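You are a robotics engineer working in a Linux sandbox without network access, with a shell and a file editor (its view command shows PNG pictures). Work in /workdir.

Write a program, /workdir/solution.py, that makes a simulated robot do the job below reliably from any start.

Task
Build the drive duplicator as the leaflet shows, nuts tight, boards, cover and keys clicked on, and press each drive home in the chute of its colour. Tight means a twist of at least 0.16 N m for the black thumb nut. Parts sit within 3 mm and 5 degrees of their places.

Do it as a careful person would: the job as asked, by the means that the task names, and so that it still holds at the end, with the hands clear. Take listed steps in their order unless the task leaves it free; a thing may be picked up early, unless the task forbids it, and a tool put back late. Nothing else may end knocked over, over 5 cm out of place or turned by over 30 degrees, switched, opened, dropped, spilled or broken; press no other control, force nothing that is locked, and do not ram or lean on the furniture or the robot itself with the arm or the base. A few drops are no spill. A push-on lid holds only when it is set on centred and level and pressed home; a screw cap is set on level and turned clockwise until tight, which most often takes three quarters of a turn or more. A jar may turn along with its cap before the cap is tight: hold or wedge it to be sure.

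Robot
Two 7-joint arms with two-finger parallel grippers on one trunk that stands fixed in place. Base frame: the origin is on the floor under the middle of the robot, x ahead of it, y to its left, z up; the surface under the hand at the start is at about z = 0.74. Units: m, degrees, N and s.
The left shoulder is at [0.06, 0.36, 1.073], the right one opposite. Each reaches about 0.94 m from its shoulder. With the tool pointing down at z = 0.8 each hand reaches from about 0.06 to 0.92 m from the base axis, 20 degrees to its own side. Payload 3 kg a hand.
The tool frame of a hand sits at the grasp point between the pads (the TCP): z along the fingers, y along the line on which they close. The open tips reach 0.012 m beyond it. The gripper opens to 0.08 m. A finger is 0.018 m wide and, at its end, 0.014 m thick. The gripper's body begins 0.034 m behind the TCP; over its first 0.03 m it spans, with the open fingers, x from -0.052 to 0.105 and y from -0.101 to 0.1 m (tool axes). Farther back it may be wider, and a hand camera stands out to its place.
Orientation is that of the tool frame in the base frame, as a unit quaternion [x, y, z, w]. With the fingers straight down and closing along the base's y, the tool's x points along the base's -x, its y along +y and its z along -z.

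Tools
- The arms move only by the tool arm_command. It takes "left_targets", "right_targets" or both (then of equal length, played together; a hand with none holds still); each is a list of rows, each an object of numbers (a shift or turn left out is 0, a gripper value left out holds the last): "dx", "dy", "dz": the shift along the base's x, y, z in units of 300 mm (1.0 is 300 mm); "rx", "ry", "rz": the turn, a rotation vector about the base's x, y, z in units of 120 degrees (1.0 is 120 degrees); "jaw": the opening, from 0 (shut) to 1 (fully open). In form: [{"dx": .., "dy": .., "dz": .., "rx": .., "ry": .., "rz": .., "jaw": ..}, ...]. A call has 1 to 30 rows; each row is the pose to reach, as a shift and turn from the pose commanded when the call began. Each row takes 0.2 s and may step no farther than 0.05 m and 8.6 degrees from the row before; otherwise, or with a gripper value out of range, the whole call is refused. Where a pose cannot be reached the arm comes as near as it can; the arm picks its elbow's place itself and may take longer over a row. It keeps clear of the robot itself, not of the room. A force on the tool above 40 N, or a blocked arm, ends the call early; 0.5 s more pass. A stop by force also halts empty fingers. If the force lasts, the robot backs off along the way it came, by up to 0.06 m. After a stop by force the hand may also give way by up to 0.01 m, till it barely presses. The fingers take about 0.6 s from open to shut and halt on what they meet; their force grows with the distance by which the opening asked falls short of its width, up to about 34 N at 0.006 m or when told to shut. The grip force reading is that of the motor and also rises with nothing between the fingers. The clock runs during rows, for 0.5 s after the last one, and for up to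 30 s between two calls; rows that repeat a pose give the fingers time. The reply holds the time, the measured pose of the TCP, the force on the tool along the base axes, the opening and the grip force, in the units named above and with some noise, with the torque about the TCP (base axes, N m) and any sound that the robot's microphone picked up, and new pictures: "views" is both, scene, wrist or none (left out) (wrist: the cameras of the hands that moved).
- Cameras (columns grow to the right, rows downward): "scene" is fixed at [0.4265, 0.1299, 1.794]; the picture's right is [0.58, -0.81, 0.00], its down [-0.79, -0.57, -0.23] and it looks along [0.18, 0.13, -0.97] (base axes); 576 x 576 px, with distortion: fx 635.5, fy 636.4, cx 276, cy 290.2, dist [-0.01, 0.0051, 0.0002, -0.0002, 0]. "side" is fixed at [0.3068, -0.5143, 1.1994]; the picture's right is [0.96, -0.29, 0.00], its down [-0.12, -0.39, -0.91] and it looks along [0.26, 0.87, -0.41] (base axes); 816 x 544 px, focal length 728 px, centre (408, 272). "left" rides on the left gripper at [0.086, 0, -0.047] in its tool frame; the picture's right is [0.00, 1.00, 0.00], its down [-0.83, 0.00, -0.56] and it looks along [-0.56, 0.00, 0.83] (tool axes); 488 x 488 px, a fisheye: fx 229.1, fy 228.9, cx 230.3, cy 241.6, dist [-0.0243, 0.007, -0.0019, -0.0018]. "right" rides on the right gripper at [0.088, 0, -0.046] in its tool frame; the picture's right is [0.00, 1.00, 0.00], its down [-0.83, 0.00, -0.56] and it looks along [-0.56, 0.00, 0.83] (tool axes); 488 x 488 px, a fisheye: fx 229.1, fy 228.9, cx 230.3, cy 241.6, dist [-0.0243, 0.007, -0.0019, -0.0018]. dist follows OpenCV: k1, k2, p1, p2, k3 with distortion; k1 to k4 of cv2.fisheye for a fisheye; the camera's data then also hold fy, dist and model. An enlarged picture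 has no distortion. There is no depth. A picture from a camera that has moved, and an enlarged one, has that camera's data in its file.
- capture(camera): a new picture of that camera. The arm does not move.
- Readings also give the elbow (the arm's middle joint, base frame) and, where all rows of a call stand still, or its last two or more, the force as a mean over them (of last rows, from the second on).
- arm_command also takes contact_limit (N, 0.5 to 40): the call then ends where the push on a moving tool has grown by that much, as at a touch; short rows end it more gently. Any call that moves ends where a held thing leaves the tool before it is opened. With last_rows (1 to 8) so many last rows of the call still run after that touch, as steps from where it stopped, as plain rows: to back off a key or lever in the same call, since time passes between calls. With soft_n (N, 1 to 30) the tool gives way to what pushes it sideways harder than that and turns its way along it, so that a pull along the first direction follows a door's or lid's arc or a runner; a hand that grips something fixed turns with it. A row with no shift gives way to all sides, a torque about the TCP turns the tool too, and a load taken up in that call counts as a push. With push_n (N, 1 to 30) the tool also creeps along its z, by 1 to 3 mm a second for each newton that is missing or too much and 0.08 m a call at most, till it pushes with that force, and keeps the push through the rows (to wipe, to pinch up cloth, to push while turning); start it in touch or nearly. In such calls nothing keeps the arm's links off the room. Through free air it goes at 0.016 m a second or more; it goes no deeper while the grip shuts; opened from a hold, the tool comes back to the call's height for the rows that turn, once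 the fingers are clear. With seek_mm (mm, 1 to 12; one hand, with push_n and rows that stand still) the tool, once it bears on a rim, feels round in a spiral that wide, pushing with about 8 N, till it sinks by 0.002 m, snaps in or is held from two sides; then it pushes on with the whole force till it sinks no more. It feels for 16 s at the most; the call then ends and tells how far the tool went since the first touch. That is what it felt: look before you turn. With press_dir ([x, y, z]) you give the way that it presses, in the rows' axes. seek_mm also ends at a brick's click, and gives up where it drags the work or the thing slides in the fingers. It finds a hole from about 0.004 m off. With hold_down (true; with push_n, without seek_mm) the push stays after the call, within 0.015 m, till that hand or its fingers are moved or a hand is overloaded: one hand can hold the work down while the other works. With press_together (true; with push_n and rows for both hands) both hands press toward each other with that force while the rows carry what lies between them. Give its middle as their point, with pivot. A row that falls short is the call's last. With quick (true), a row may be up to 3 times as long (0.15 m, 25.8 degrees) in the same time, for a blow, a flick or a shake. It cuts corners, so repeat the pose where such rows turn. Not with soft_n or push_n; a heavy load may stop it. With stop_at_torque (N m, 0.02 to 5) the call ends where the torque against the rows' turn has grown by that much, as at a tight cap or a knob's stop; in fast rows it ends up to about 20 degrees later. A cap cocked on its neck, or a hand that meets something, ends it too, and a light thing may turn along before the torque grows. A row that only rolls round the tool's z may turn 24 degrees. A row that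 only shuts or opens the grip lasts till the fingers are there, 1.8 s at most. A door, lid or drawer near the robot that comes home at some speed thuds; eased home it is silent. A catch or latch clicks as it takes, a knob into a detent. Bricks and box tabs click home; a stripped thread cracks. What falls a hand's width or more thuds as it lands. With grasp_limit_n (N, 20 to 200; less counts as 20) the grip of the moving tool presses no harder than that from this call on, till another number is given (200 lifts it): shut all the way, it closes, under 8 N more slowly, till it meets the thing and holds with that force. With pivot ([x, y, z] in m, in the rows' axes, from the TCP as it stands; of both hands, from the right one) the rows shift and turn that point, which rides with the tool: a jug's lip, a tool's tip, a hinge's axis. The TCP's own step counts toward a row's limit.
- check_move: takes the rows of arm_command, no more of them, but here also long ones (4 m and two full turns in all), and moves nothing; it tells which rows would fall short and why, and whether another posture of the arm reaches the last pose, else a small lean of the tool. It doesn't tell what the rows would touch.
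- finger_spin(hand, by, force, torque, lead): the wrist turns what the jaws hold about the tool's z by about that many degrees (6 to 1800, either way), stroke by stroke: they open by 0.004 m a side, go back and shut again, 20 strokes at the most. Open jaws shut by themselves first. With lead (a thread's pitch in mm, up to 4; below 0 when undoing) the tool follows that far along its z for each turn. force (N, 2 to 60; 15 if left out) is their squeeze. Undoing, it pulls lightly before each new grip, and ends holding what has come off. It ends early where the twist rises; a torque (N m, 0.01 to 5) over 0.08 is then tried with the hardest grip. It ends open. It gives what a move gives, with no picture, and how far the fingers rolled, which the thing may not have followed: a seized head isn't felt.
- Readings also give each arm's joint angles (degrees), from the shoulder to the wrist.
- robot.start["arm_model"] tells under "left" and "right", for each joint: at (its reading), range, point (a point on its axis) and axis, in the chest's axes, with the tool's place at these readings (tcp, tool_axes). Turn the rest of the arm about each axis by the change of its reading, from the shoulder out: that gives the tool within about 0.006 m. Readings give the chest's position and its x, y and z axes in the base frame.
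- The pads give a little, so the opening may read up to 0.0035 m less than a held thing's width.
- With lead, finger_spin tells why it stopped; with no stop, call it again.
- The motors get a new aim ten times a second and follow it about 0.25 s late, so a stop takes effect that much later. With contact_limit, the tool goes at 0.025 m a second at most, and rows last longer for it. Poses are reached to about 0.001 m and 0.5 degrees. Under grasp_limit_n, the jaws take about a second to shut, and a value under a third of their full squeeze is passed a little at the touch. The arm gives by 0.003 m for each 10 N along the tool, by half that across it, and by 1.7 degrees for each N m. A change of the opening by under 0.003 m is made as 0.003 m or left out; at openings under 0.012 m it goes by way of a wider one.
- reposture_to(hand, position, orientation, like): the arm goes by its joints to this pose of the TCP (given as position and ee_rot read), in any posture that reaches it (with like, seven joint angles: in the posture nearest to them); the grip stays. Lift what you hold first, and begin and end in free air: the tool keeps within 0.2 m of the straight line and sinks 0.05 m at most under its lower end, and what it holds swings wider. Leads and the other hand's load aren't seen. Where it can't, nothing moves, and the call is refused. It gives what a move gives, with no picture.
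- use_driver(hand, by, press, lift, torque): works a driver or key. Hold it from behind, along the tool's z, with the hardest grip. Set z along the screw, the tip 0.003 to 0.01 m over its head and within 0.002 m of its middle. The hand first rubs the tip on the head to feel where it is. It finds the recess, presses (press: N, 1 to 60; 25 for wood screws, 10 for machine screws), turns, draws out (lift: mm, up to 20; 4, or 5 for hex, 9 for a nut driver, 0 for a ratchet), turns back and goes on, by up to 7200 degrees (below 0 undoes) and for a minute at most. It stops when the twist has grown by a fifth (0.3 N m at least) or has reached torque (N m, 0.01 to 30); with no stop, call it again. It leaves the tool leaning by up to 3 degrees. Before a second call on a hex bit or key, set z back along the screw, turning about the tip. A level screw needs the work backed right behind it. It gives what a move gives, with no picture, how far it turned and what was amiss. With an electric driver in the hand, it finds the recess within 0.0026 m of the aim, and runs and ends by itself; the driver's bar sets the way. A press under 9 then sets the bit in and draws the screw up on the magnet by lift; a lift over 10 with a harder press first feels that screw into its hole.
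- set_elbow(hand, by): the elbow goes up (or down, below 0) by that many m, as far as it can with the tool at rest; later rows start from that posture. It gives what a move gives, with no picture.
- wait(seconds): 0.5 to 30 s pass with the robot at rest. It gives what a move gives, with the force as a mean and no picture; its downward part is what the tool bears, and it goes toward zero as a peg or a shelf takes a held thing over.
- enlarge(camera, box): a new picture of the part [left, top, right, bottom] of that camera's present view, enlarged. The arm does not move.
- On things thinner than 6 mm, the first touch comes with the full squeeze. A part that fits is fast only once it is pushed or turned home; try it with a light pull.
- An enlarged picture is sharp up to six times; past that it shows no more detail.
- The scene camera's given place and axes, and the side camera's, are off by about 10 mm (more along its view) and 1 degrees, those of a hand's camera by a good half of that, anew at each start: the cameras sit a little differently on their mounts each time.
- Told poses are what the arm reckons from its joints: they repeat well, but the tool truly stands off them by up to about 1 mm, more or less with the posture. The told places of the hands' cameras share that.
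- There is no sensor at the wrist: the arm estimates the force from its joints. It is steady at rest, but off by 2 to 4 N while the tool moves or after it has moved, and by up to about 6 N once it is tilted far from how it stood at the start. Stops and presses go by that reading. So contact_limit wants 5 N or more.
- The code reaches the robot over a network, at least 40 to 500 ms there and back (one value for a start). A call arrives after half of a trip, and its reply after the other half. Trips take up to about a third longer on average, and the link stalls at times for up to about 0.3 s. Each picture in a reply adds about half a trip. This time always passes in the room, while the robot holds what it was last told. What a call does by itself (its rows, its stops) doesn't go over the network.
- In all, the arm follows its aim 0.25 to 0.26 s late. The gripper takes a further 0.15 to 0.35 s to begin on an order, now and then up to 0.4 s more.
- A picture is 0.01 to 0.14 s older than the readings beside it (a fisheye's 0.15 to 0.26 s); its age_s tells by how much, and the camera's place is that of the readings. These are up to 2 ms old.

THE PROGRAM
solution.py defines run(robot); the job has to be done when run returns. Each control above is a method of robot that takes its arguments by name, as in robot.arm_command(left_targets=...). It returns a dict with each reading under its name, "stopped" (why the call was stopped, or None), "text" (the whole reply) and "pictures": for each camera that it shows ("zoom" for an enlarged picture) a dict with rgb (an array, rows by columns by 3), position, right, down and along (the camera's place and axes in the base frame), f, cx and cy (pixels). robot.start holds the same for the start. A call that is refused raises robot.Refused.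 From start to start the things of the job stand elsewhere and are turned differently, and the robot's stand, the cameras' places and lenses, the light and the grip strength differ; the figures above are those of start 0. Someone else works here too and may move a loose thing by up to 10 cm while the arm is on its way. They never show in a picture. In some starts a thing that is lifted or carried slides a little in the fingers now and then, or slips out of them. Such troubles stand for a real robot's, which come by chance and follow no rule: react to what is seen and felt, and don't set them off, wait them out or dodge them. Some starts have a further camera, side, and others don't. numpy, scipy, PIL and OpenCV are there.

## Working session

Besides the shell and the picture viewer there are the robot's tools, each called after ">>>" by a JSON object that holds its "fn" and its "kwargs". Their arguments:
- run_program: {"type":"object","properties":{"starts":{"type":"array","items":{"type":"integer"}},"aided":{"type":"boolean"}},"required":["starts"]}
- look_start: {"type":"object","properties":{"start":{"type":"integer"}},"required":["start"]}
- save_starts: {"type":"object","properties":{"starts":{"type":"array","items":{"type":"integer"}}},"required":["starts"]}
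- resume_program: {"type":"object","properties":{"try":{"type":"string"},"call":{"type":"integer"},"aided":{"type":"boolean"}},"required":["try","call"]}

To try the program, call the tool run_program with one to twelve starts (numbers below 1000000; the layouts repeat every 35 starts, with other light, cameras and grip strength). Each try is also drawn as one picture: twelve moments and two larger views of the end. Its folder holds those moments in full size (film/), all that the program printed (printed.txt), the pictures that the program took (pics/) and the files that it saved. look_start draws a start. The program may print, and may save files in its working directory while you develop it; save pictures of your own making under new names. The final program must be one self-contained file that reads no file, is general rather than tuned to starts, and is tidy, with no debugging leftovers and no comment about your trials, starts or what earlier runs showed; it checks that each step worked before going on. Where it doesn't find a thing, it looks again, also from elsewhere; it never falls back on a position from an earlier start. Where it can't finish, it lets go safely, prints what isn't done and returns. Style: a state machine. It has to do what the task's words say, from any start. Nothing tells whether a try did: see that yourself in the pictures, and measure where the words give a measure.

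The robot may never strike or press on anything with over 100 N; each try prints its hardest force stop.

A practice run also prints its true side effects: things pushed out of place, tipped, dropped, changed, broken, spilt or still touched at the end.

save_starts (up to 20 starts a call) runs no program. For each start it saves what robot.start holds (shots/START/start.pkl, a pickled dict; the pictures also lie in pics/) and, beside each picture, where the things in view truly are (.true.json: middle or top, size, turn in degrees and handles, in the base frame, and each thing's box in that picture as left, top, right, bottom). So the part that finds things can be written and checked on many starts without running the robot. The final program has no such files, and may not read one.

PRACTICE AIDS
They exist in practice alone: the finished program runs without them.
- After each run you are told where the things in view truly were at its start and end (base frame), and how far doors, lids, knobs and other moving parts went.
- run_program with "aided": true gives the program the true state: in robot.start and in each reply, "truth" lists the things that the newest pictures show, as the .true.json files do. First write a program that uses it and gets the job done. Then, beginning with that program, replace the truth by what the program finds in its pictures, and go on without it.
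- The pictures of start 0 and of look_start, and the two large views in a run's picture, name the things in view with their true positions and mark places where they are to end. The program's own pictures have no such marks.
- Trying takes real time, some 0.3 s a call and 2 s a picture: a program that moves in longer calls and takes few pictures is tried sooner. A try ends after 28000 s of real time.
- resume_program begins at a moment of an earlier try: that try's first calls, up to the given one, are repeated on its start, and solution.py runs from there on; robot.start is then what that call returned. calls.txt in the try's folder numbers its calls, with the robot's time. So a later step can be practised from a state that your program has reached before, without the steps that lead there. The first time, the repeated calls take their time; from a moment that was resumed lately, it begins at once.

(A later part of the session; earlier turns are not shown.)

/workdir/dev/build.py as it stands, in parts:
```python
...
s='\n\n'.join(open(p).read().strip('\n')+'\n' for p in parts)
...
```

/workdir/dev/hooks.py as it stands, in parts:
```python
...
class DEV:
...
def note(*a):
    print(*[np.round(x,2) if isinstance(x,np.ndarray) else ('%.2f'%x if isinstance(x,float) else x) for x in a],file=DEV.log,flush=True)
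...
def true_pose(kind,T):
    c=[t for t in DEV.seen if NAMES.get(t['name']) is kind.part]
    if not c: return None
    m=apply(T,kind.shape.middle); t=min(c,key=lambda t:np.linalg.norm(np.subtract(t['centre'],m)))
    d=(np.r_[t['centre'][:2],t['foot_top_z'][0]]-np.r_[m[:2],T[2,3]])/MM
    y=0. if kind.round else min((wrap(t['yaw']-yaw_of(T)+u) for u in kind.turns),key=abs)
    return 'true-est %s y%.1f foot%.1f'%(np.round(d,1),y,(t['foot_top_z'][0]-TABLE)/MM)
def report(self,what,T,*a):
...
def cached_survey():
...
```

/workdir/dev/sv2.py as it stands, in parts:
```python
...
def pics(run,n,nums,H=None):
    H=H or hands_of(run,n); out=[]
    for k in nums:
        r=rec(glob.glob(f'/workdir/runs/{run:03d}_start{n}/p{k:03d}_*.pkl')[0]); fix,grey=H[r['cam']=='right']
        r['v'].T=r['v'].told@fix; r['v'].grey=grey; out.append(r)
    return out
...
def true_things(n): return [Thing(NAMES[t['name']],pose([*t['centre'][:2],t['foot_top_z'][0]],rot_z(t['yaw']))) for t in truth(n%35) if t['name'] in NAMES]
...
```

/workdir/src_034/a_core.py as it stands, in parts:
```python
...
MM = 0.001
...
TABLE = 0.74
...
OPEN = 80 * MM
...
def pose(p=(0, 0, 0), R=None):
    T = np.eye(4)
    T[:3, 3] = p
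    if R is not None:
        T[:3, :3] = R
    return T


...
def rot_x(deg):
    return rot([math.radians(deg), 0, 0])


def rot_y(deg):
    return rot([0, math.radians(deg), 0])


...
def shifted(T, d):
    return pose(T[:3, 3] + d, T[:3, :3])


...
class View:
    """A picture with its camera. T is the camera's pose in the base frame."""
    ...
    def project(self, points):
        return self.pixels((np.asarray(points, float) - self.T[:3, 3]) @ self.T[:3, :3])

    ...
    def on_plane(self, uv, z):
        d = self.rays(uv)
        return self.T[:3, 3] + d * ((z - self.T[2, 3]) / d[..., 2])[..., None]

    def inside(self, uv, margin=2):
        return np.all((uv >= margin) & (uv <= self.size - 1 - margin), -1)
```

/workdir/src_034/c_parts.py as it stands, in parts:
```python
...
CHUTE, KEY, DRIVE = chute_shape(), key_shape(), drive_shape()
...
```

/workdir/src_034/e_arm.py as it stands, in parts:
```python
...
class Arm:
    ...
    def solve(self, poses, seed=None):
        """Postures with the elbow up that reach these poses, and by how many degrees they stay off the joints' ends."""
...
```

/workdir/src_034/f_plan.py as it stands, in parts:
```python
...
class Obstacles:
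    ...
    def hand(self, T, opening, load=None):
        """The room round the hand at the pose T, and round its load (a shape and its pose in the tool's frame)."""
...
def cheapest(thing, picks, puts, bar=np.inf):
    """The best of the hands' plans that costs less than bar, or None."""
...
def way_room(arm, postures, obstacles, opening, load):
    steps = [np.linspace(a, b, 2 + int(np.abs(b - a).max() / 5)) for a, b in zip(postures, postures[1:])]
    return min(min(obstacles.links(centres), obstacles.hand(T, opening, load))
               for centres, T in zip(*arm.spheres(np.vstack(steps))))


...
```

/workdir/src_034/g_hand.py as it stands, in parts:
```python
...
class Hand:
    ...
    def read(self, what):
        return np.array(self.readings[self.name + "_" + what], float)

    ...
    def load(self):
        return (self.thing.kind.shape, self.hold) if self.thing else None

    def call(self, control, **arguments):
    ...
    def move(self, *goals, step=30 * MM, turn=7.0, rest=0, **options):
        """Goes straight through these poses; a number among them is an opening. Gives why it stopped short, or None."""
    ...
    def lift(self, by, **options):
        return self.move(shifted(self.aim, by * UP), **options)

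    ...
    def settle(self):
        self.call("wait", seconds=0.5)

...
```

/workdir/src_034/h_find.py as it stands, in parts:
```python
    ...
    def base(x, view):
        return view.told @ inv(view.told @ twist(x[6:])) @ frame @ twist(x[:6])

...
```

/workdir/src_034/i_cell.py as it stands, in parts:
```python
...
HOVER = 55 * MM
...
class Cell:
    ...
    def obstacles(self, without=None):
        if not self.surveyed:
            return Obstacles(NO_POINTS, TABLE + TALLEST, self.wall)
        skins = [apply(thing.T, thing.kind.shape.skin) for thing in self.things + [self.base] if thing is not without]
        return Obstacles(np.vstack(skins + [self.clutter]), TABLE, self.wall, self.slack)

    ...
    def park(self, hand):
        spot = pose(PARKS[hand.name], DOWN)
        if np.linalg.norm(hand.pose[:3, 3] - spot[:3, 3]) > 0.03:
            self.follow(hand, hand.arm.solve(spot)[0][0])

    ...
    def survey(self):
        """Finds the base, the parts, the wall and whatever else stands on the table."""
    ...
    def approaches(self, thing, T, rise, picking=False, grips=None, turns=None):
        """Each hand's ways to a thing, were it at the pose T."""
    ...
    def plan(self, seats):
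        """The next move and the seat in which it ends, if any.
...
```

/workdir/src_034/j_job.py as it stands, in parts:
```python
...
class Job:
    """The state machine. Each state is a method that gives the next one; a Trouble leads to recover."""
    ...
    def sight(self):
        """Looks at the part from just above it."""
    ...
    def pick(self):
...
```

```bash
cd /workdir; awk '/== red key/{c++} c>=2' runs/035_start62/log.txt | cut -c1-175 | sed 's/true-est/te/g; s/  */ /g' | head -44 | tail -26; cat dev/show.py; grep -n "^101[0-9]\|^102[0-9]\|^103[0-9]" runs/035_start62/calls.txt | tr '\n' ' '
```

```text
 #1002 1306.9 r arm_ [579.5 148.4 793.5] F [-0.3 -0.2 -0.5] w13.7 g41 
 #1003 1307.7 r arm_ {'contact_limit': 7.0} [579.5 148.5 792.3] F [-0.4 0.2 -0.2] w13.7 g41 
 #1004 1308.5 r arm_ [579.5 148.5 792.5] F [-0.5 0. -0.2] w13.7 g41 
 #1005 1310.0 r arm_ {'contact_limit': 7.0} [579.8 148. 781.9] F [ 0.2 0. -1. ] w13.7 g41 heard: snap STOP: stopped in row 3 (right hand): the force on the tool changed b
 touch -1.50 te [ 0.7 -0.8 -0.9] y0.0 foot27.0 inB [ 26.2 -46.9 27. ] y168.0
 #1007 1312.1 r arm_ [579.7 147.9 781.9] F [-0.8 -1.4 -0.8] w13.7 g41 
 push -1.50 te [ 0.7 -0.8 -0.9] y0.0 foot27.0 inB [ 26.2 -46.9 27. ] y168.0
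 #1008 1313.5 r arm_ [579.7 147.8 783. ] F [-0.4 0.5 -1.2] w18.7 g0 
 #1009 1314.4 r arm_ [579.1 148.6 786.4] F [-0.1 -0.3 -2.3] w18.7 g0 
 #1010 1315.4 r arm_ [579.5 148.3 841.1] F [ 0.7 -1.1 -1.8] w18.7 g0 
 inspect 0.99 [-1.55 0.09 2.56 -0.36 -1.61 0. ] te [ 0.7 0.3 -3.1] y0.0 foot27.0 inB [ 25.4 -47.3 27. ] y167.0
 #1017 1323.4 r repo [525.8 103.3 911.4] F [-0.9 -0.3 -2. ] w18.7 g0 
 inspect 1.00 [ 0.03 -0.08 5.42 0.08 -0.05 -0. ] te [ 0.2 -1.3 -5.7] y0.0 foot27.0 inB [ 25.4 -47.3 27. ] y167.0
 #1021 1328.7 r repo [546.3 209.7 911. ] F [ 0.3 -1.2 -1.8] w18.7 g0 
 inspect 1.00 [-0.11 0.12 5.47 -0.02 -0.13 -0. ] te [ 0. -1.7 -5.4] y0.0 foot27.0 inB [ 25.4 -47.3 27. ] y167.0
== teal drive -> teal drive left cost 0.28 w 26.00 at [ 0. 0. 138.] z [ 0. 0. -1.] askew 0 call 1024 pic 286 t 1708
 #1025 1333.7 r repo [ 448.1 -20.9 1000.9] F [ 0.4 -0.1 0. ] w18.7 g0 
 #1026 1335.7 r repo [ 349.1 -250.8 1090.2] F [-0.6 0.8 -1.6] w18.7 g0 
 #1027 1338.0 r repo [ 249.8 -480.3 1179.9] F [ 1. -0.5 -0.7] w18.7 g0 
 #1028 1340.2 l repo [ 437.5 215.7 1218.7] F [-1.4 -2.6 -0.3] w24.8 g0 
 #1029 1342.4 l repo [ 625.9 51.8 1216.9] F [-2.3 -0.3 -1.5] w24.8 g0 
 #1030 1344.4 l repo [ 511.1 -123.5 1075.2] F [-0.7 -1.3 -0.8] w24.8 g0 
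 #1031 1345.9 l repo [ 395.1 -299.9 933.8] F [-0.7 -1.1 -0.8] w24.8 g0 
 #1032 1348.0 l arm_ [ 394.8 -300.1 932.3] F [-1. -0.7 -0.6] w36.0 g0 
 sight 0.98 0.79 te [-0.8 1.1 -0.6] y0.1 foot0.0
 level te [-0.8 1.1 -0.6] y0.1 foot0.0 inB [ 485.2 -201.6 0. ] y94.0
exec(open('/workdir/dev/ld.py').read())
run,start=sys.argv[1:3]; size=int(sys.argv[3]); ims=[]
for n in sys.argv[4:]:
    f=glob.glob(f'/workdir/runs/{int(run):03d}_start{start}/p{int(n):03d}_*.pkl')[0]; r=pickle.load(open(f,'rb'))
    ims.append(lab(cv2.resize(bgr(cv2.imdecode(r['pic']['rgb'],1)),(size,size),interpolation=cv2.INTER_AREA),f'{n} {r["tag"]}'))
k=max(1,1200//size); ims+=[ims[0]*0]*(-len(ims)%k if len(ims)>k else 0)
cv2.imwrite('/workdir/v/a.png',np.vstack([np.hstack(ims[i:i+k]) for i in range(0,len(ims),k)]))
1010:1010 1315.4 s arm_command 1011:1011 1316.5 s wait 1012:1012 1316.6 s enlarge 1013:1013 1316.8 s enlarge 1014:1014 1316.9 s enlarge 1015:1015 1317.1 s enlarge 1016:1016 1317.3 s enlarge 1017:1017 1323.4 s reposture_to 1018:1018 1324.5 s wait 1019:1019 1324.6 s enlarge 1020:1020 1324.8 s enlarge 1021:1021 1328.7 s reposture_to 1022:1022 1329.8 s wait 1023:1023 1329.9 s enlarge 1024:1024 1330.0 s enlarge 1025:1025 1333.7 s reposture_to 1026:1026 1335.7 s reposture_to 1027:1027 1338.0 s reposture_to 1028:1028 1340.2 s reposture_to 1029:1029 1342.4 s reposture_to 1030:1030 1344.4 s reposture_to 1031:1031 1345.9 s reposture_to 1032:1032 1348.0 s arm_command 1033:1033 1348.1 s enlarge 1034:1034 1349.0 s arm_command 1035:1035 1352.4 s arm_command 1036:1036 1353.8 s arm_command 1037:1037 1355.6 s arm_command 1038:1038 1356.8 s reposture_to 1039:1039 1359.4 s reposture_to 
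```

```bash
cd /workdir; cat dev/e0.py; echo ------; cat dev/e13.py; echo ------; cat dev/hooks.py 2>/dev/null | head -120; cat dev/build.py
```

```text
------
cached_survey()
LEAFLET[:]=[LEAFLET[0][:1],LEAFLET[2],LEAFLET[4],LEAFLET[5],LEAFLET[7][:2]]
_carry=Job.carry; DROPPED={}
def carry(self):
    hand,th,cell=self.hand,self.thing,self.cell; k=th.kind; rng=np.random.default_rng(int(abs(cell.base.T[0,3])*1e5)+len(DROPPED))
    key=(k,self.seat)
    if self.seat and key not in DROPPED and sum(d[0] is k for d in DROPPED)<len([s for st in LEAFLET for s in st if s.kind is k]):
        DROPPED[key]=1; DEV.tag='drop'
        onbase=k in (CONNECTOR,SWITCH) or (k is WHITE_KEY)
        if onbase:
            at=cell.base.T@place(rng.uniform(-30,30)+(95 if k is CONNECTOR else 0),rng.uniform(-10,20)*(k is not SWITCH)-(70 if k is SWITCH else 0),0)
            goal=pose(at[:3,3]+(0,0,0.05 if k is not WHITE_KEY else 0.04),self.plan.goal[:3,:3]@rot_z(rng.uniform(-15,15)))
            cell.go_over(hand,goal@inv(hand.hold),self.plan.last); hand.move(goal@inv(hand.hold))
            hand.descend(shifted(goal@inv(hand.hold),-0.03*UP))
        else:
            for places in cell.free_places(th):
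                way=Approach(hand,[hand.grip],places,cell.obstacles(th),60*MM,False,[]); plan=cheapest(th,[way],[way])
                if plan: break
            goal=shifted(plan.goal@inv(hand.hold),rng.uniform(35,60)*MM*UP)
            cell.go_over(hand,goal,plan.last); hand.move(goal)
            across=hand.grip.width>0.04 or k.round
            lean=rot_y(-55*np.sign(1)) if across else rot_x(rng.choice([-1,1])*38)
            if across:
                p=math.degrees(math.asin(np.clip(goal[2,0],-1,1))); lean=rot_y(p-58)
                if (goal[:3,:3]@lean)[2,0]<0: lean=rot_y(58-p)
            hand.move(shifted(goal@pose(R=lean),0.025*UP*(not across)))
        hand.move(hand.width+8*MM,rest=3); hand.lift(0.05); hand.move(0,rest=2)
        raise Trouble('DROPPED '+k.name)
    return _carry(self)
carry.__name__='carry'; Job.carry=carry; _wrap('carry')
------

import pickle, time, os
NAMES={'duplicator base':BASE,'orange drive chute':ORANGE_CHUTE,'teal drive chute':TEAL_CHUTE,'clamp bar':CLAMP,'connector board':CONNECTOR,'target drive':ORANGE_DRIVE,'source drive':TEAL_DRIVE,'black thumb nut':NUT,'switch board':SWITCH,'display module':DISPLAY,'switch cover':COVER,'white key cap':WHITE_KEY,'red key cap':RED_KEY,'yellow key cap':YELLOW_KEY}
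def things_of(tr): return [Thing(NAMES[t['name']],pose([*t['centre'][:2],t['foot_top_z'][0]],rot_z(t['yaw']))) for t in tr if t['name'] in NAMES]
class DEV:
    n=0; calls=0; tag='x'; truth={}; log=open('log.txt','w'); t0=time.time(); seen=[]; keep=True; survey=True; all={}
def note(*a):
    print(*[np.round(x,2) if isinstance(x,np.ndarray) else ('%.2f'%x if isinstance(x,float) else x) for x in a],file=DEV.log,flush=True)
def extra(r):
    return ' | '.join(l for l in r['text'].split('\n') if l.strip() and not l.startswith(('left_','right_','chest','clock','left joints','right joints','stops so','hardest','stopped in')))
_call=Hand.call
def call(self,control,**a):
    try: r=_call(self,control,**a)
    except Trouble as e:
        note('   REFUSED',control,str(e)[:200]); raise
    DEV.calls+=1
    if 'truth' in r:
        DEV.seen=r['truth']; DEV.all.update({(t['name'],round(t['centre'][0]*20),round(t['centre'][1]*20)):t for t in DEV.seen})
    if control not in('enlarge','capture','wait') and (DEV.tag!='tighten' or extra(r) and 'torque' not in extra(r) or r['stopped'] and 'torque' not in r['stopped']):
        o={k:v for k,v in a.items() if k not in('hand','position','orientation','like') and 'targets' not in k}
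        note('   #%d %.1f %s %s'%(DEV.calls,r['clock'],self.name[0],control[:4]),o or '',np.round(self.pose[:3,3]*1000,1),'F',np.round(self.read('ft_force'),1),'w%.1f'%(self.width*1000),'g%.0f'%self.read('gripper_force'),extra(r)[:400],*(['STOP:',r['stopped'][:90]] if r['stopped'] else []))
    return r
Hand.call=call
_view=Hand.view
def view(self,picture):
    v=_view(self,picture); v.n=DEV.n
    if DEV.keep and (DEV.tag!='survey' or DEV.survey):
        pic=dict(picture); pic['rgb']=cv2.imencode('.webp',np.ascontiguousarray(pic['rgb']),[cv2.IMWRITE_WEBP_QUALITY,101 if DEV.keep=='exact' else 97])[1]
        pickle.dump(dict(tag=DEV.tag,cam=self.name,pic=pic,fix=self.fix,tool=v.tool,w=self.width,truth=DEV.seen,screens=[(s is PALM,T,g) for s,T,g in v.screens]),open('p%03d_%s.pkl'%(DEV.n,DEV.tag),'wb'))
    DEV.n+=1
    return v
Hand.view=view

def true_pose(kind,T):
    c=[t for t in DEV.seen if NAMES.get(t['name']) is kind.part]
    if not c: return None
    m=apply(T,kind.shape.middle); t=min(c,key=lambda t:np.linalg.norm(np.subtract(t['centre'],m)))
    d=(np.r_[t['centre'][:2],t['foot_top_z'][0]]-np.r_[m[:2],T[2,3]])/MM
    y=0. if kind.round else min((wrap(t['yaw']-yaw_of(T)+u) for u in kind.turns),key=abs)
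    return 'true-est %s y%.1f foot%.1f'%(np.round(d,1),y,(t['foot_top_z'][0]-TABLE)/MM)
def report(self,what,T,*a):
    note(' ',what,*a,true_pose(self.plan.thing.kind,T) or '',*(['base',true_pose(BASE,self.cell.base.T)] if what=='align' else []))
Job.report=report
def _wrap(name):
    f=getattr(Job,name)
    def g(self,*a):
        DEV.tag=name
        if name=='sight':
            p=self.plan; note('==',form(p.thing.kind),'->',self.seat.name if self.seat else 'spot',p.hand.name,'cost',float(p.cost),'w',p.grip.width*1e3,'at',(p.grip.T[:3,3]/MM).round(0),'z',p.grip.T[:3,2],'askew',round(angle_between(p.grip.T,p.grip.first)),'call',DEV.calls,'pic',DEV.n,'t %.0f'%(time.time()-DEV.t0))
        try: return f(self,*a)
        except Trouble as e:
            note('!! TROUBLE in',name,':',e); raise
        except Exception as e:
            import traceback; note('!! EXCEPTION in',name,':',repr(e),traceback.format_exc()); raise
    g.__name__=name
    setattr(Job,name,g)
for _n in ('survey','choose','sight','pick','carry','set_down','align','insert','tighten','inspect','press','recover','put_aside','let_go','seat_part','review','finish','resurvey'):
    if hasattr(Job,_n): _wrap(_n)

import hashlib
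KINDS={k.name:k for k in NAMES.values()}
def cache_file(st):
    return '/workdir/dev/cache/%s.pkl'%hashlib.md5(repr(np.round(np.r_[st['left_position'],st['right_position'],st['pictures']['scene']['position']],3).tolist()).encode()).hexdigest()[:10]
def cached_survey():
    _survey=Cell.survey
    def survey(self):
        st=self.hands[0].robot.start
        f=cache_file(st)
        if not os.path.exists(f):
            _survey(self)
            pickle.dump(dict(things=[(t.kind.name,t.T) for t in [self.base]+self.things],clutter=self.clutter,wall=self.wall,hands=[(h.fix,h.grey) for h in self.hands]),open(f,'wb'))
            return
        C=pickle.load(open(f,'rb')); self.base,*self.things=[Thing(KINDS[n],T) for n,T in C['things']]
        self.clutter,self.wall,self.surveyed=C['clutter'],C['wall'],True
        for h,(h.fix,h.grey) in zip(self.hands,C['hands']): pass
    Cell.survey=survey
def in_base(kind,T):
    b=[t for t in DEV.seen if 'base' in t['name']]; c=[t for t in DEV.seen if NAMES.get(t['name']) is kind.part]
    if not b or not c: return ''
    t=min(c,key=lambda t:np.linalg.norm(np.subtract(t['centre'],T[:3,3]))); B=pose([*b[0]['centre'][:2],TABLE],rot_z(b[0]['yaw']))
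    return 'inB %s y%.1f'%(np.round(apply(inv(B),[*t['centre'][:2],t['foot_top_z'][0]])/MM,1),wrap(t['yaw']-b[0]['yaw']))
def report(self,what,T,*a):
    k=self.thing.kind
    if what=='base': self.support=a[0]; return
    note(' ',what,*a,true_pose(k,T) or '',*(['base',true_pose(BASE,self.cell.base.T)] if what in('align','spin') else [in_base(k,T)] if what!='sight' else []))
Job.report=report

def spin(self,tight,end):
    if len(tight)==29: note('  spin early stops',[i for i,t in enumerate(tight) if t])
    if len(tight)>29:
        DEV.seen=self.hand.call("enlarge",camera=self.hand.name,box=[130,200,330,400]).get("truth",[])
        note('  spin',len(tight),tight[-1],[t["yaw"] for t in DEV.seen if ("nut" in t["name"] or "clamp" in t["name"]) and np.linalg.norm(np.subtract(t["centre"],end[:3,3]))<0.03])
Job.spin=spin
_recover=Job.recover
def recover(self):
    k=self.thing.kind.part if self.thing else None; DEV.all={}
    try: return _recover(self)
    finally:
        note('!! after recover:',[(t['name'],[round(c*1000) for c in t['centre']],t['yaw'],t['tilt']) for t in DEV.all.values() if NAMES.get(t['name']) is k or t['tilt']>3],'missing',[m.name for m in self.cell.missing()] if self.cell.base else '')
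recover.__name__='recover'; Job.recover=recover

def form(k): return k.name+('' if k not in LIES else '/L%d'%[l for l in LIES if l.part is k.part].index(k))
_examine=Cell.examine
def examine(self,thing):
    tag=DEV.tag; DEV.tag='examine'; was=(form(thing.kind),(thing.T[:2,3]*1e3).round(0),DEV.n); t0=time.time(); ok=_examine(self,thing); DEV.tag=tag
    t=[t for t in DEV.seen if NAMES.get(t['name']) is thing.kind.part and np.linalg.norm(np.subtract(t['centre'][:2],thing.T[:2,3]))<0.04]
    note('!! examine',*was,'->',ok,form(thing.kind),'z%.1f t%.0f y%.0f'%((thing.T[2,3]-TABLE)*1e3,math.degrees(math.acos(min(1,thing.T[2,2]))),yaw_of(thing.T)),'P'*thing.perched,'true',[(x['tilt'],x['yaw'],round((x['centre'][2]-TABLE)*1e3)) for x in t],'%.0fs'%(time.time()-t0))
    return ok
Cell.examine=examine

_face=Cell.face
def face(self,drive,views):
    n=DEV.n; lead=label_lead(views,drive,[t for t in self.things if t is not drive]); _face(self,drive,views)
    t=[t for t in DEV.all.values() if NAMES.get(t['name']) is drive.kind and np.linalg.norm(np.subtract(t['centre'][:2],drive.T[:2,3]))<0.02]
    note('!! face',drive.kind.name,'lead %.2f'%lead,'pics',DEV.n-n,'err',[round(wrap(x['yaw']-yaw_of(drive.T))) for x in t])
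Cell.face=face
_plan=Cell.plan
def plan(self,seats):
    if not self.slack:
        DEV.plans=getattr(DEV,'plans',0)+1
import sys,glob,re
parts=sorted(glob.glob('/workdir/src/*.py'))
if len(sys.argv)>1:
    parts=parts+['/workdir/dev/hooks.py']+[a for a in sys.argv[1:] if a.endswith('.py')]
s='\n\n'.join(open(p).read().strip('\n')+'\n' for p in parts)
if len(sys.argv)==1: s=re.sub(r'(?m)^ +self\.(report|spin)\(.*\n','',s)
open('/workdir/solution.py','w').write(s)
```

```bash
cd /workdir; sed -n '95,169p' src/a_core.py; grep -n "def directions" -A14 src/d_fit.py; grep -n "def smoothed" -A10 src/*.py
```

```text
    turn = rotvec(B[:3, :3] @ A[:3, :3].T)
    return pose(A[:3, 3] + s * (B[:3, 3] - A[:3, 3]), rot(s * turn) @ A[:3, :3])


DOWN = np.diag([-1.0, 1.0, -1.0])


def tool_down(yaw, pitch=0.0):
    """Fingers down, turned by yaw; a positive pitch swings the tips away from the camera's side."""
    return rot_z(yaw) @ rot_y(-pitch) @ DOWN


# ---------------------------------------------------------------- pictures

class View:
    """A picture with its camera. T is the camera's pose in the base frame."""

    def __init__(self, picture):
        self.rgb = np.ascontiguousarray(picture["rgb"])
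        axes = np.array([picture["right"], picture["down"], picture["along"]], float).T
        u, _, vt = np.linalg.svd(axes)
        self.told = pose(picture["position"], u @ vt)
        self.T = self.told.copy()
        self.f = np.array([picture["f"], picture.get("fy", picture["f"])], float)
        self.c = np.array([picture["cx"], picture["cy"]], float)
        self.model = picture.get("model")
        self.dist = np.array(picture["dist"], float) if self.model else None
        self.size = np.array(self.rgb.shape[1::-1])
        self.screens, self.mask, self.grey = [], None, PLATE_TONES

    def pixels(self, q):
        """Pixels of points that are given in the camera's frame."""
        q = np.asarray(q, float)
        if self.model == "fisheye":
            r = np.hypot(q[..., 0], q[..., 1]) + 1e-12
            t = np.arctan2(r, q[..., 2])
            k = self.dist
            s = t * t
            xy = q[..., :2] * (t * (1 + s * (k[0] + s * (k[1] + s * (k[2] + s * k[3])))) / r)[..., None]
        else:
            xy = q[..., :2] / np.maximum(q[..., 2:], 1e-6)
            if self.model:
                k1, k2, p1, p2, k3 = self.dist
                x, y = xy[..., 0], xy[..., 1]
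                s = np.minimum(x * x + y * y, 4.0)
                g = 1 + s * (k1 + s * (k2 + s * k3))
                xy = np.stack([x * g + 2 * p1 * x * y + p2 * (s + 2 * x * x),
                               y * g + p1 * (s + 2 * y * y) + 2 * p2 * x * y], -1)
        return xy * self.f + self.c

    def project(self, points):
        return self.pixels((np.asarray(points, float) - self.T[:3, 3]) @ self.T[:3, :3])

    def rays(self, uv):
        """Directions in the base frame along which these pixels look."""
        xy = (np.asarray(uv, float) - self.c) / self.f
        if self.model == "fisheye":
            r = np.linalg.norm(xy, axis=-1, keepdims=True) + 1e-12
            t, k = r.copy(), self.dist
            for _ in range(8):
                s = t * t
                t = r / (1 + s * (k[0] + s * (k[1] + s * (k[2] + s * k[3]))))
            q = np.concatenate([xy / r * np.sin(t), np.cos(t)], -1)
        else:
            q = np.concatenate([xy, np.ones_like(xy[..., :1])], -1)
            for _ in range(4 if self.model else 0):
                q[..., :2] += xy - (self.pixels(q) - self.c) / self.f
        return unit(q) @ self.T[:3, :3].T

    def on_plane(self, uv, z):
        d = self.rays(uv)
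        return self.T[:3, 3] + d * ((z - self.T[2, 3]) / d[..., 2])[..., None]

    def inside(self, uv, margin=2):
        return np.all((uv >= margin) & (uv <= self.size - 1 - margin), -1)
24:def directions(image, faint):
25-    """The direction of the edge in each pixel, as cosine and sine of twice its angle, short where it is faint."""
26-    gx, gy = (cv2.Sobel(image, cv2.CV_32F, *order, scale=1 / 8) for order in ((1, 0), (0, 1)))
27-    a, b = total(gx * gx - gy * gy), 2 * total(gx * gy)
28-    length = cv2.magnitude(a, b) + np.float32(faint ** 2)
29-    return cv2.merge([a / length, b / length])
30-
31-
32-@functools.lru_cache(maxsize=8)
33-def edge_directions(view, sigma):
34-    return directions(smoothed(view, sigma), 0.03 / sigma)
35-
36-
37-def hidden(points, eye, screens):
38-    """Which of these points lie behind one of the screens (a shape, its pose, and how much larger it may be)."""
src/d_fit.py:20:def smoothed(view, sigma):
src/d_fit.py-21-    return tones(cv2.GaussianBlur(view.rgb.astype(np.float32), (0, 0), sigma))
src/d_fit.py-22-
src/d_fit.py-23-
src/d_fit.py-24-def directions(image, faint):
src/d_fit.py-25-    """The direction of the edge in each pixel, as cosine and sine of twice its angle, short where it is faint."""
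src/d_fit.py-26-    gx, gy = (cv2.Sobel(image, cv2.CV_32F, *order, scale=1 / 8) for order in ((1, 0), (0, 1)))
src/d_fit.py-27-    a, b = total(gx * gx - gy * gy), 2 * total(gx * gy)
src/d_fit.py-28-    length = cv2.magnitude(a, b) + np.float32(faint ** 2)
src/d_fit.py-29-    return cv2.merge([a / length, b / length])
src/d_fit.py-30-
```

```bash
cd /workdir; sed -n '120,200p' dev/hooks.py; sed -n '1,40p' src/a_core.py; sed -n '1,23p' src/d_fit.py; cat dev/mkcache.py; ls dev/cache | tr '\n' ' '
```

```text
        DEV.plans=getattr(DEV,'plans',0)+1
        pickle.dump(dict(things=[(form(t.kind),t.T,SEATS.index(t.seat) if t.seat else None,t.relays,t.perched) for t in [self.base]+self.things],clutter=self.clutter if DEV.plans==1 else None,wall=self.wall,mishaps=self.mishaps,seats=[SEATS.index(s) for s in seats],hands=[(h.fix,h.grey) for h in self.hands]),open('cell%02d.pkl'%DEV.plans,'wb'))
        if DEV.plans==1: note('!! wall %.3f'%self.wall,'clutter',len(self.clutter))
    return _plan(self,seats)
Cell.plan=plan
"""Builds the drive duplicator and presses the drives home.

The hand cameras find the parts by fitting models of their edges. A planner picks the hand, the grip and a clear way
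for each part, and the state machine Job takes it to its seat, clicks or screws it on, and checks the result.
"""
import contextlib
import copy
import functools
import math
import re

import cv2
import numpy as np
from scipy.optimize import least_squares
from scipy.spatial import cKDTree
from scipy.spatial.distance import cdist
from scipy.spatial.transform import Rotation

cv2.setNumThreads(1)

MM = 0.001
HANDS = ("left", "right")
UP = np.array([0.0, 0.0, 1.0])
TABLE = 0.74
NO_POINTS = np.zeros((0, 3))
OPEN = 80 * MM
TONES = np.array([[0.3, 0.5, 0.2], [0.6, -0.6, 0], [0.25, 0.25, -0.5]], np.float32)
PLATE_TONES = np.array([5.18, -0.03, -0.03])


# ---------------------------------------------------------------- poses

def pose(p=(0, 0, 0), R=None):
    T = np.eye(4)
    T[:3, 3] = p
    if R is not None:
        T[:3, :3] = R
    return T


# ---------------------------------------------------------------- fitting a shape to the edges in pictures

def tones(rgb):
    """Brightness and two colour channels in which a step counts alike in light and in shade."""
    return cv2.transform(np.log(rgb.astype(np.float32) + 14), TONES)


def total(image):
    return cv2.transform(image, np.ones((1, image.shape[2]), np.float32))


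def sample(image, uv):
    flat = np.ascontiguousarray(uv, np.float32).reshape(-1, uv.shape[-2] if uv.ndim > 2 else 1, 2)
    parts = [cv2.remap(image, flat[i:i + 30000], None, cv2.INTER_LINEAR, borderMode=cv2.BORDER_REPLICATE)
             for i in range(0, len(flat), 30000)]
    return np.concatenate(parts).reshape(uv.shape[:-1] + image.shape[2:])


@functools.lru_cache(maxsize=14)
def smoothed(view, sigma):
    return tones(cv2.GaussianBlur(view.rgb.astype(np.float32), (0, 0), sigma))


exec(open('/workdir/dev/feas2.py').read().split("if __name__")[0])
import hashlib
class St: pass
run=int(sys.argv[1])
for n in map(int,sys.argv[2:]):
    R=recs(run,'survey',n); fix={r['cam']:r['fix'] for r in recs(run,'sight',n)+recs(run,'recover',n)}
    cell=Cell(Fake(n)); cell.face=lambda *a:None
    for r in R: r['v'].T=r['v'].told@fix.get(r['cam'],r['fix'])
    tt=[Thing(NAMES[t['name']],pose([*t['centre'][:2],t['foot_top_z'][0]],rot_z(t['yaw']))) for t in truth(n) if t['name'] in NAMES]
    cell.base=[t for t in tt if t.kind is BASE][0]; grey={}
    for cam in HANDS:
        pl=[colours(r["v"],BASE,p,cell.base.T) for r in R[72:] if r["cam"]==cam for p in BASE.paints]
        grey[cam]=PLATE_TONES+np.median(np.vstack([c for c in pl if c is not None]),0)
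    S=[]
    for k in range(0,72,12):
        s=St()
        for r in R[k:k+12]: r['v'].grey=grey[r['cam']]
        s.wholes=[R[k+i]['v'] for i in (0,10,11)]; s.zooms=[r['v'] for r in R[k+1:k+10]]; S.append(s)
    cell.gather(S)
    for t in cell.things:
        if t.kind.shape is DRIVE and angle_between(t.T,[x for x in tt if x.kind is t.kind][0].T)>90: t.T=t.T@place(yaw=180)
    clouds=[stereo(s.wholes,cell.things+[cell.base]) for s in S]
    clutter=np.vstack([columns(clouds,cell.things+[cell.base])]+[apply(t.T,RACK.skin()) for t in cell.things if t.kind.shape is DRIVE])
    wall=left_edge([v for s in S for v in s.wholes])+0.028
    st=cell.hands[0].robot.start
    f='/workdir/dev/cache/%s.pkl'%hashlib.md5(repr(np.round(np.r_[st['left_position'],st['right_position'],st['pictures']['scene']['position']],3).tolist()).encode()).hexdigest()[:10]
    pickle.dump(dict(things=[(t.kind.name,t.T) for t in [cell.base]+cell.things],clutter=clutter,wall=wall,hands=[(fix.get(c,np.eye(4)),grey[c]) for c in HANDS]),open(f,'wb'))
    print(n,[k.name for k in cell.missing()],round(wall,3),list(fix),[g-PLATE_TONES for g in grey.values()],flush=True)
0050e385d9.pkl 124869e688.pkl 1b4e5ba3ed.pkl 22fd493899.pkl 250831428e.pkl 2850817085.pkl 36646bb252.pkl 3b3d7f04fb.pkl 42abfa2fd9.pkl 4404f961da.pkl 45078e8255.pkl 4d1bf34243.pkl 5b072738d5.pkl 5eb482c746.pkl 60517f2ff7.pkl 676166a51f.pkl 7cf95a2524.pkl 80facfdb71.pkl 86fc46846f.pkl 9055ad3a01.pkl 96298c74d2.pkl 9a57cac759.pkl L0.pkl L10.pkl L11.pkl L12.pkl L13.pkl L14.pkl L15.pkl L16.pkl L17.pkl L18.pkl L19.pkl L2.pkl L20.pkl L21.pkl L22.pkl L23.pkl L24.pkl L25.pkl L26.pkl L27.pkl L28.pkl L29.pkl L3.pkl L30.pkl L31.pkl L32.pkl L33.pkl L34.pkl L4.pkl L5.pkl L7.pkl L8.pkl L9.pkl a456fc0e05.pkl a46ac73f75.pkl aa06638091.pkl aa3b9e6230.pkl aed34fc672.pkl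 d730917cad.pkl d9a80933d7.pkl dbb6d21d77.pkl e18da48417.pkl eeb6bc2ef3.pkl f473730a39.pkl f4cf703199.pkl f87928b310.pkl 
```

```bash
cd /workdir; cat > dev/t70.py <<'E'
exec(open('/workdir/dev/sv2.py').read())
ims=[]
for n in range(35):
    st=pickle.load(open(f'/workdir/shots/{n}/start.pkl','rb')); v=View(st['pictures']['scene'])
    tt=true_things(n); uv=v.project(np.array([t.T[:3,3] for t in tt]))
    m=np.minimum(uv,575-uv).min()
    g=np.stack(np.meshgrid(np.arange(.3,.95,.02),np.arange(-.35,.55,.02),[TABLE]),-1).reshape(-1,3)
    print(n,v.T[:3,3].round(2),'margin px %.0f'%m,'cover %.2f'%v.inside(v.project(g)).mean(),'centre',v.on_plane(np.array([288.,288]),TABLE)[:2].round(2),v.size,round(v.f[0]))
E
python3 dev/t70.py
```

```text
0 [0.43 0.13 1.79] margin px 82 cover 0.85 centre [0.64 0.26] [576 576] 636
1 [ 0.34 -0.06  1.9 ] margin px 83 cover 0.92 centre [0.74 0.1 ] [576 576] 724
2 [0.37 0.14 1.82] margin px 95 cover 0.99 centre [0.69 0.12] [576 576] 655
3 [0.47 0.32 1.75] margin px 99 cover 0.97 centre [0.67 0.14] [576 576] 582
4 [ 0.34 -0.18  2.14] margin px 94 cover 0.99 centre [0.65 0.09] [576 576] 786
5 [0.77 0.03 1.81] margin px 83 cover 0.83 centre [0.63 0.25] [576 576] 675
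6 [ 0.44 -0.02  1.76] margin px 110 cover 1.00 centre [0.62 0.07] [576 576] 481
7 [ 0.35 -0.08  1.78] margin px 67 cover 0.85 centre [0.73 0.22] [576 576] 652
8 [0.51 0.18 1.74] margin px 65 cover 0.90 centre [0.69 0.12] [576 576] 687
9 [0.43 0.09 1.75] margin px 33 cover 0.95 centre [0.67 0.04] [576 576] 645
10 [0.47 0.11 1.72] margin px 68 cover 0.89 centre [0.75 0.16] [576 576] 616
11 [0.75 0.11 1.77] margin px 73 cover 0.97 centre [0.6  0.15] [576 576] 612
12 [0.74 0.18 1.79] margin px 100 cover 1.00 centre [0.6 0.1] [576 576] 489
13 [0.45 0.07 1.77] margin px 64 cover 1.00 centre [0.65 0.07] [576 576] 498
14 [0.36 0.17 1.76] margin px 91 cover 0.97 centre [0.63 0.19] [576 576] 575
15 [0.42 0.33 1.75] margin px 107 cover 0.97 centre [0.7  0.15] [576 576] 563
16 [0.4  0.18 1.78] margin px 66 cover 0.99 centre [0.66 0.1 ] [576 576] 634
17 [0.21 0.03 1.81] margin px 113 cover 1.00 centre [0.65 0.11] [576 576] 644
18 [0.38 0.17 1.73] margin px 72 cover 0.86 centre [0.66 0.16] [576 576] 729
19 [0.34 0.15 1.7 ] margin px 53 cover 0.98 centre [0.7  0.04] [576 576] 584
20 [ 0.29 -0.06  2.07] margin px 93 cover 0.94 centre [0.74 0.16] [576 576] 786
21 [0.3  0.13 1.73] margin px 83 cover 1.00 centre [0.59 0.12] [576 576] 590
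22 [0.46 0.35 1.76] margin px 108 cover 1.00 centre [0.54 0.12] [576 576] 513
23 [0.38 0.18 1.74] margin px 86 cover 0.91 centre [0.74 0.11] [576 576] 657
24 [0.32 0.05 1.69] margin px 6 cover 0.74 centre [0.71 0.2 ] [576 576] 741
25 [0.7  0.16 1.81] margin px 57 cover 0.98 centre [0.58 0.14] [576 576] 610
26 [0.31 0.02 1.71] margin px 117 cover 1.00 centre [0.66 0.1 ] [576 576] 556
27 [0.3  0.17 1.79] margin px 74 cover 0.99 centre [0.62 0.16] [576 576] 595
28 [0.4  0.03 1.74] margin px 20 cover 0.95 centre [0.72 0.1 ] [576 576] 622
29 [0.46 0.36 1.76] margin px 122 cover 1.00 centre [0.52 0.15] [576 576] 543
30 [0.48 0.08 1.76] margin px 52 cover 0.93 centre [0.67 0.05] [576 576] 685
31 [0.43 0.07 1.78] margin px 104 cover 1.00 centre [0.65 0.04] [576 576] 559
32 [0.36 0.13 1.74] margin px 65 cover 0.98 centre [0.6  0.14] [576 576] 604
33 [0.38 0.3  1.76] margin px 96 cover 0.85 centre [0.65 0.27] [576 576] 608
34 [0.44 0.1  1.74] margin px 109 cover 1.00 centre [0.66 0.17] [576 576] 519
```

```bash
cd /workdir; cat > dev/e17.py <<'E'
cached_survey()
DEV.keep=False
def snap(cell,k,what):
    for h in cell.hands: cell.park(h)
    h.settle(); pics=[]; tr={}
    for x in (0,192,384):
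        for y in (0,192,384):
            r=h.call('enlarge',camera='scene',box=[x,y,x+192,y+192]); pics.append(r['pictures']['zoom'])
    r=h.call('capture',camera='scene'); whole=r['pictures']['scene']
    for p in pics+[whole]: p['rgb']=cv2.imencode('.png',np.ascontiguousarray(p['rgb']))[1]
    pickle.dump(dict(pics=[dict(p) for p in pics],whole=dict(whole),truth=r.get('truth'),what=what,base=cell.base.T,things=[(t.kind.name,t.T) for t in cell.things]),open('snap%02d.pkl'%k,'wb'))
    note('!! snap',k,what,[(t['name'],[round(c*1000) for c in t['centre']],t['tilt']) for t in r.get('truth',[]) if t['tilt']>3])
def run(robot):
    job=Job(robot); cell=job.cell; cell.survey(); snap(cell,0,None); snap(cell,1,None)
    rng=np.random.default_rng(int(abs(cell.base.T[0,3])*1e5)); k=2
    for th in sorted(cell.things,key=lambda t:(t.kind.shape is DRIVE,rng.random())):
        try:
            picks=cell.approaches(th,th.T,HOVER,True); plan=cheapest(th,picks,picks)
            if not plan: continue
            job.plan,job.hand,job.thing,job.seat=plan,plan.hand,th,None; hand=plan.hand
            job.sight(); job.pick()
            for _ in range(30):
                T=shifted(hand.aim,np.r_[rng.uniform(-.09,.07,2),rng.uniform(0,.04)])
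                q,e=hand.arm.solve(T,hand.posture)
                if e[0]>5 and way_room(hand.arm,[hand.posture,q[0]],cell.obstacles(th),OPEN,hand.load)>8*MM: break
            else: T=hand.aim
            hand.move(T@pose(R=rot_y(rng.uniform(-8,8))@rot_x(rng.uniform(-8,8)))); at=(hand.pose@hand.hold)[:3,3]
            hand.move(hand.width+20*MM,rest=3); hand.thing=None; cell.things.remove(th); hand.lift(0.05)
            snap(cell,k,(th.kind.name,at)); k+=1
        except Trouble as e:
            note('!! skip',e)
            for h in cell.hands:
                h.settle(); h.aim=h.pose
                if h.pose[2,3]<1.0: h.move(OPEN/2); h.thing=None; h.lift(0.06)
E
cat > dev/t71.py <<'E'
import pickle,glob,hashlib,os,numpy as np
for n in range(35):
    st=pickle.load(open(f'/workdir/shots/{n}/start.pkl','rb'))
    f='/workdir/dev/cache/%s.pkl'%hashlib.md5(repr(np.round(np.r_[st['left_position'],st['right_position'],st['pictures']['scene']['position']],3).tolist()).encode()).hexdigest()[:10]
    if os.path.exists(f):
        C=pickle.load(open(f,'rb')); print(n,len(C['things']),'hands' in C,end='; ')
E
python3 dev/t71.py; python3 dev/build.py dev/e17.py
```

```text
0 17 True; 1 17 True; 2 16 True; 3 17 True; 4 17 True; 5 17 True; 6 17 True; 7 17 True; 8 17 True; 9 17 True; 10 17 True; 11 17 True; 12 17 True; 13 17 True; 14 17 True; 15 17 True; 16 17 True; 17 16 True; 18 17 True; 19 17 True; 20 17 True; 21 17 True; 22 17 True; 23 17 True; 24 17 True; 25 17 True; 26 17 True; 27 17 True; 28 17 True; 29 17 True; 30 16 True; 31 17 True; 32 17 True; 33 17 True; 34 17 True; 
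```

>>> {"fn": "run_program", "kwargs": {"starts": [23,6,13,22,4], "aided": true}}

```text
start 23: the program ran to its end; ended at 385 s after 384 calls; force stops 0; side effects: none; picture: runs/036_start23/film.png
truly, at the start (base frame, m): duplicator base middle [0.67, 0.129, 0.759], turned -87.0 degrees; orange drive chute middle [0.799, 0.151, 0.766], turned -95.0 degrees; teal drive chute middle [0.868, 0.187, 0.766], turned 85.0 degrees; clamp bar middle [0.87, 0.322, 0.747], turned 99.0 degrees; clamp bar middle [0.536, 0.178, 0.747], turned -88.0 degrees; connector board middle [0.538, 0.072, 0.747], turned -110.0 degrees; target drive middle [0.78, -0.169, 0.817], turned -94.0 degrees; connector board middle [0.544, -0.112, 0.747], turned -74.0 degrees; source drive middle [0.832, -0.172, 0.817], turned -94.0 degrees; black thumb nut middle [0.71, 0.274, 0.746], turned 66.0 degrees; black thumb nut middle [0.68, -0.02, 0.746], turned -5.0 degrees; switch board middle [0.507, 0.384, 0.751], turned -43.0 degrees; display module middle [0.75, 0.328, 0.748], turned -12.0 degrees; switch cover middle [0.866, 0.429, 0.748], turned -92.0 degrees; white key cap middle [0.493, 0.301, 0.746], turned 133.0 degrees; red key cap middle [0.683, 0.374, 0.746], turned 169.0 degrees
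truly, at the end (base frame, m):

start 6: the program ran to its end; ended at 459 s after 404 calls; force stops 0; side effects: none; picture: runs/036_start6/film.png
truly, at the start (base frame, m): duplicator base middle [0.591, 0.118, 0.759], turned -95.0 degrees; orange drive chute middle [0.727, 0.111, 0.766], turned -83.0 degrees; teal drive chute middle [0.81, 0.119, 0.766], turned -79.0 degrees; clamp bar middle [0.814, 0.363, 0.747], turned -174.0 degrees; clamp bar middle [0.705, 0.265, 0.747], turned -75.0 degrees; connector board middle [0.564, -0.118, 0.747], turned 61.0 degrees; target drive middle [0.742, -0.098, 0.817], turned -94.0 degrees; connector board middle [0.439, 0.091, 0.747], turned -44.0 degrees; source drive middle [0.793, -0.102, 0.817], turned -94.0 degrees; black thumb nut middle [0.461, 0.017, 0.746], turned -126.0 degrees; black thumb nut middle [0.664, -0.144, 0.746], turned 114.0 degrees; switch board middle [0.385, 0.37, 0.751], turned -1.0 degrees; display module middle [0.745, 0.325, 0.748], turned -94.0 degrees; switch cover middle [0.572, 0.325, 0.748], turned 93.0 degrees; white key cap middle [0.638, -0.074, 0.746], turned 5.0 degrees; red key cap middle [0.416, 0.254, 0.746], turned -48.0 degrees
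truly, at the end (base frame, m): duplicator base middle [0.591, 0.118, 0.759], turned -95.0 degrees; orange drive chute middle [0.696, 0.11, 0.766], turned -89.0 degrees; teal drive chute middle [0.763, 0.166, 0.757], turned -68.0 degrees; clamp bar middle [0.844, 0.397, 0.75], turned -134.0 degrees; clamp bar middle [0.687, 0.188, 0.756], turned -91.0 degrees; connector board middle [0.475, -0.054, 0.747], turned 68.0 degrees; target drive middle [0.731, -0.267, 0.791], turned -1.0 degrees; connector board middle [0.499, 0.032, 0.75], turned -62.0 degrees; source drive middle [0.817, 0.021, 0.753], turned -84.0 degrees; black thumb nut middle [0.462, 0.017, 0.746], turned -127.0 degrees; black thumb nut middle [0.655, -0.177, 0.746], turned 41.0 degrees; switch board middle [0.436, 0.291, 0.751], turned -8.0 degrees; display module middle [0.728, 0.336, 0.761], turned -61.0 degrees; switch cover middle [0.594, 0.372, 0.748], turned 93.0 degrees; white key cap middle [0.654, -0.035, 0.746], turned -25.0 degrees; red key cap middle [0.402, 0.335, 0.747], turned 30.0 degrees

start 13: the program ran to its end; ended at 437 s after 377 calls; force stops 0; side effects: none; picture: runs/036_start13/film.png
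truly, at the start (base frame, m): duplicator base middle [0.63, 0.149, 0.759], turned -87.0 degrees; orange drive chute middle [0.763, 0.108, 0.766], turned -92.0 degrees; teal drive chute middle [0.824, 0.151, 0.766], turned -89.0 degrees; clamp bar middle [0.775, 0.366, 0.747], turned -15.0 degrees; clamp bar middle [0.654, 0.549, 0.747], turned 49.0 degrees; connector board middle [0.443, 0.004, 0.747], turned -8.0 degrees; target drive middle [0.722, -0.132, 0.817], turned -73.0 degrees; connector board middle [0.607, -0.12, 0.747], turned 18.0 degrees; source drive middle [0.772, -0.117, 0.817], turned -73.0 degrees; black thumb nut middle [0.526, -0.026, 0.746], turned -148.0 degrees; black thumb nut middle [0.515, 0.183, 0.746], turned 148.0 degrees; switch board middle [0.497, 0.406, 0.751], turned -114.0 degrees; display module middle [0.72, 0.338, 0.748], turned -83.0 degrees; switch cover middle [0.605, 0.418, 0.748], turned -78.0 degrees; white key cap middle [0.45, 0.243, 0.746], turned -99.0 degrees; red key cap middle [0.446, 0.168, 0.746], turned 160.0 degrees
truly, at the end (base frame, m):

start 22: the program ran to its end; ended at 454 s after 384 calls; force stops 0; side effects: none; picture: runs/036_start22/film.png
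truly, at the start (base frame, m): duplicator base middle [0.444, 0.168, 0.759], turned -173.0 degrees; orange drive chute middle [0.75, 0.15, 0.766], turned -82.0 degrees; teal drive chute middle [0.83, 0.166, 0.766], turned -92.0 degrees; clamp bar middle [0.602, 0.229, 0.747], turned -16.0 degrees; clamp bar middle [0.749, 0.333, 0.747], turned -119.0 degrees; connector board middle [0.499, -0.044, 0.747], turned 78.0 degrees; target drive middle [0.762, -0.029, 0.817], turned -102.0 degrees; connector board middle [0.677, 0.17, 0.747], turned 79.0 degrees; source drive middle [0.813, -0.04, 0.817], turned -102.0 degrees; black thumb nut middle [0.595, 0.088, 0.746], turned -21.0 degrees; black thumb nut middle [0.615, 0.032, 0.746], turned 15.0 degrees; switch board middle [0.413, 0.444, 0.751], turned 18.0 degrees; display module middle [0.759, 0.472, 0.748], turned 1.0 degrees; switch cover middle [0.557, 0.409, 0.748], turned 52.0 degrees; white key cap middle [0.653, 0.304, 0.746], turned -152.0 degrees; red key cap middle [0.416, 0.308, 0.746], turned -8.0 degrees
truly, at the end (base frame, m):

start 4: the program ran to its end; ended at 479 s after 425 calls; force stops 0; side effects: none; picture: runs/036_start4/film.png
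truly, at the start (base frame, m): duplicator base middle [0.608, 0.104, 0.759], turned -19.0 degrees; orange drive chute middle [0.789, 0.086, 0.766], turned -104.0 degrees; teal drive chute middle [0.876, 0.08, 0.766], turned -85.0 degrees; clamp bar middle [0.607, 0.262, 0.747], turned 82.0 degrees; clamp bar middle [0.81, 0.3, 0.747], turned 66.0 degrees; connector board middle [0.683, -0.182, 0.747], turned -170.0 degrees; target drive middle [0.804, -0.098, 0.817], turned -90.0 degrees; connector board middle [0.46, -0.189, 0.747], turned 175.0 degrees; source drive middle [0.856, -0.098, 0.817], turned -90.0 degrees; black thumb nut middle [0.413, 0.022, 0.746], turned -73.0 degrees; black thumb nut middle [0.608, -0.078, 0.746], turned 95.0 degrees; switch board middle [0.459, 0.357, 0.751], turned -47.0 degrees; display module middle [0.682, 0.316, 0.748], turned 142.0 degrees; switch cover middle [0.636, 0.414, 0.748], turned -138.0 degrees; white key cap middle [0.853, 0.461, 0.746], turned 129.0 degrees; red key cap middle [0.583, 0.326, 0.746], turned -135.0 degrees
truly, at the end (base frame, m):
```

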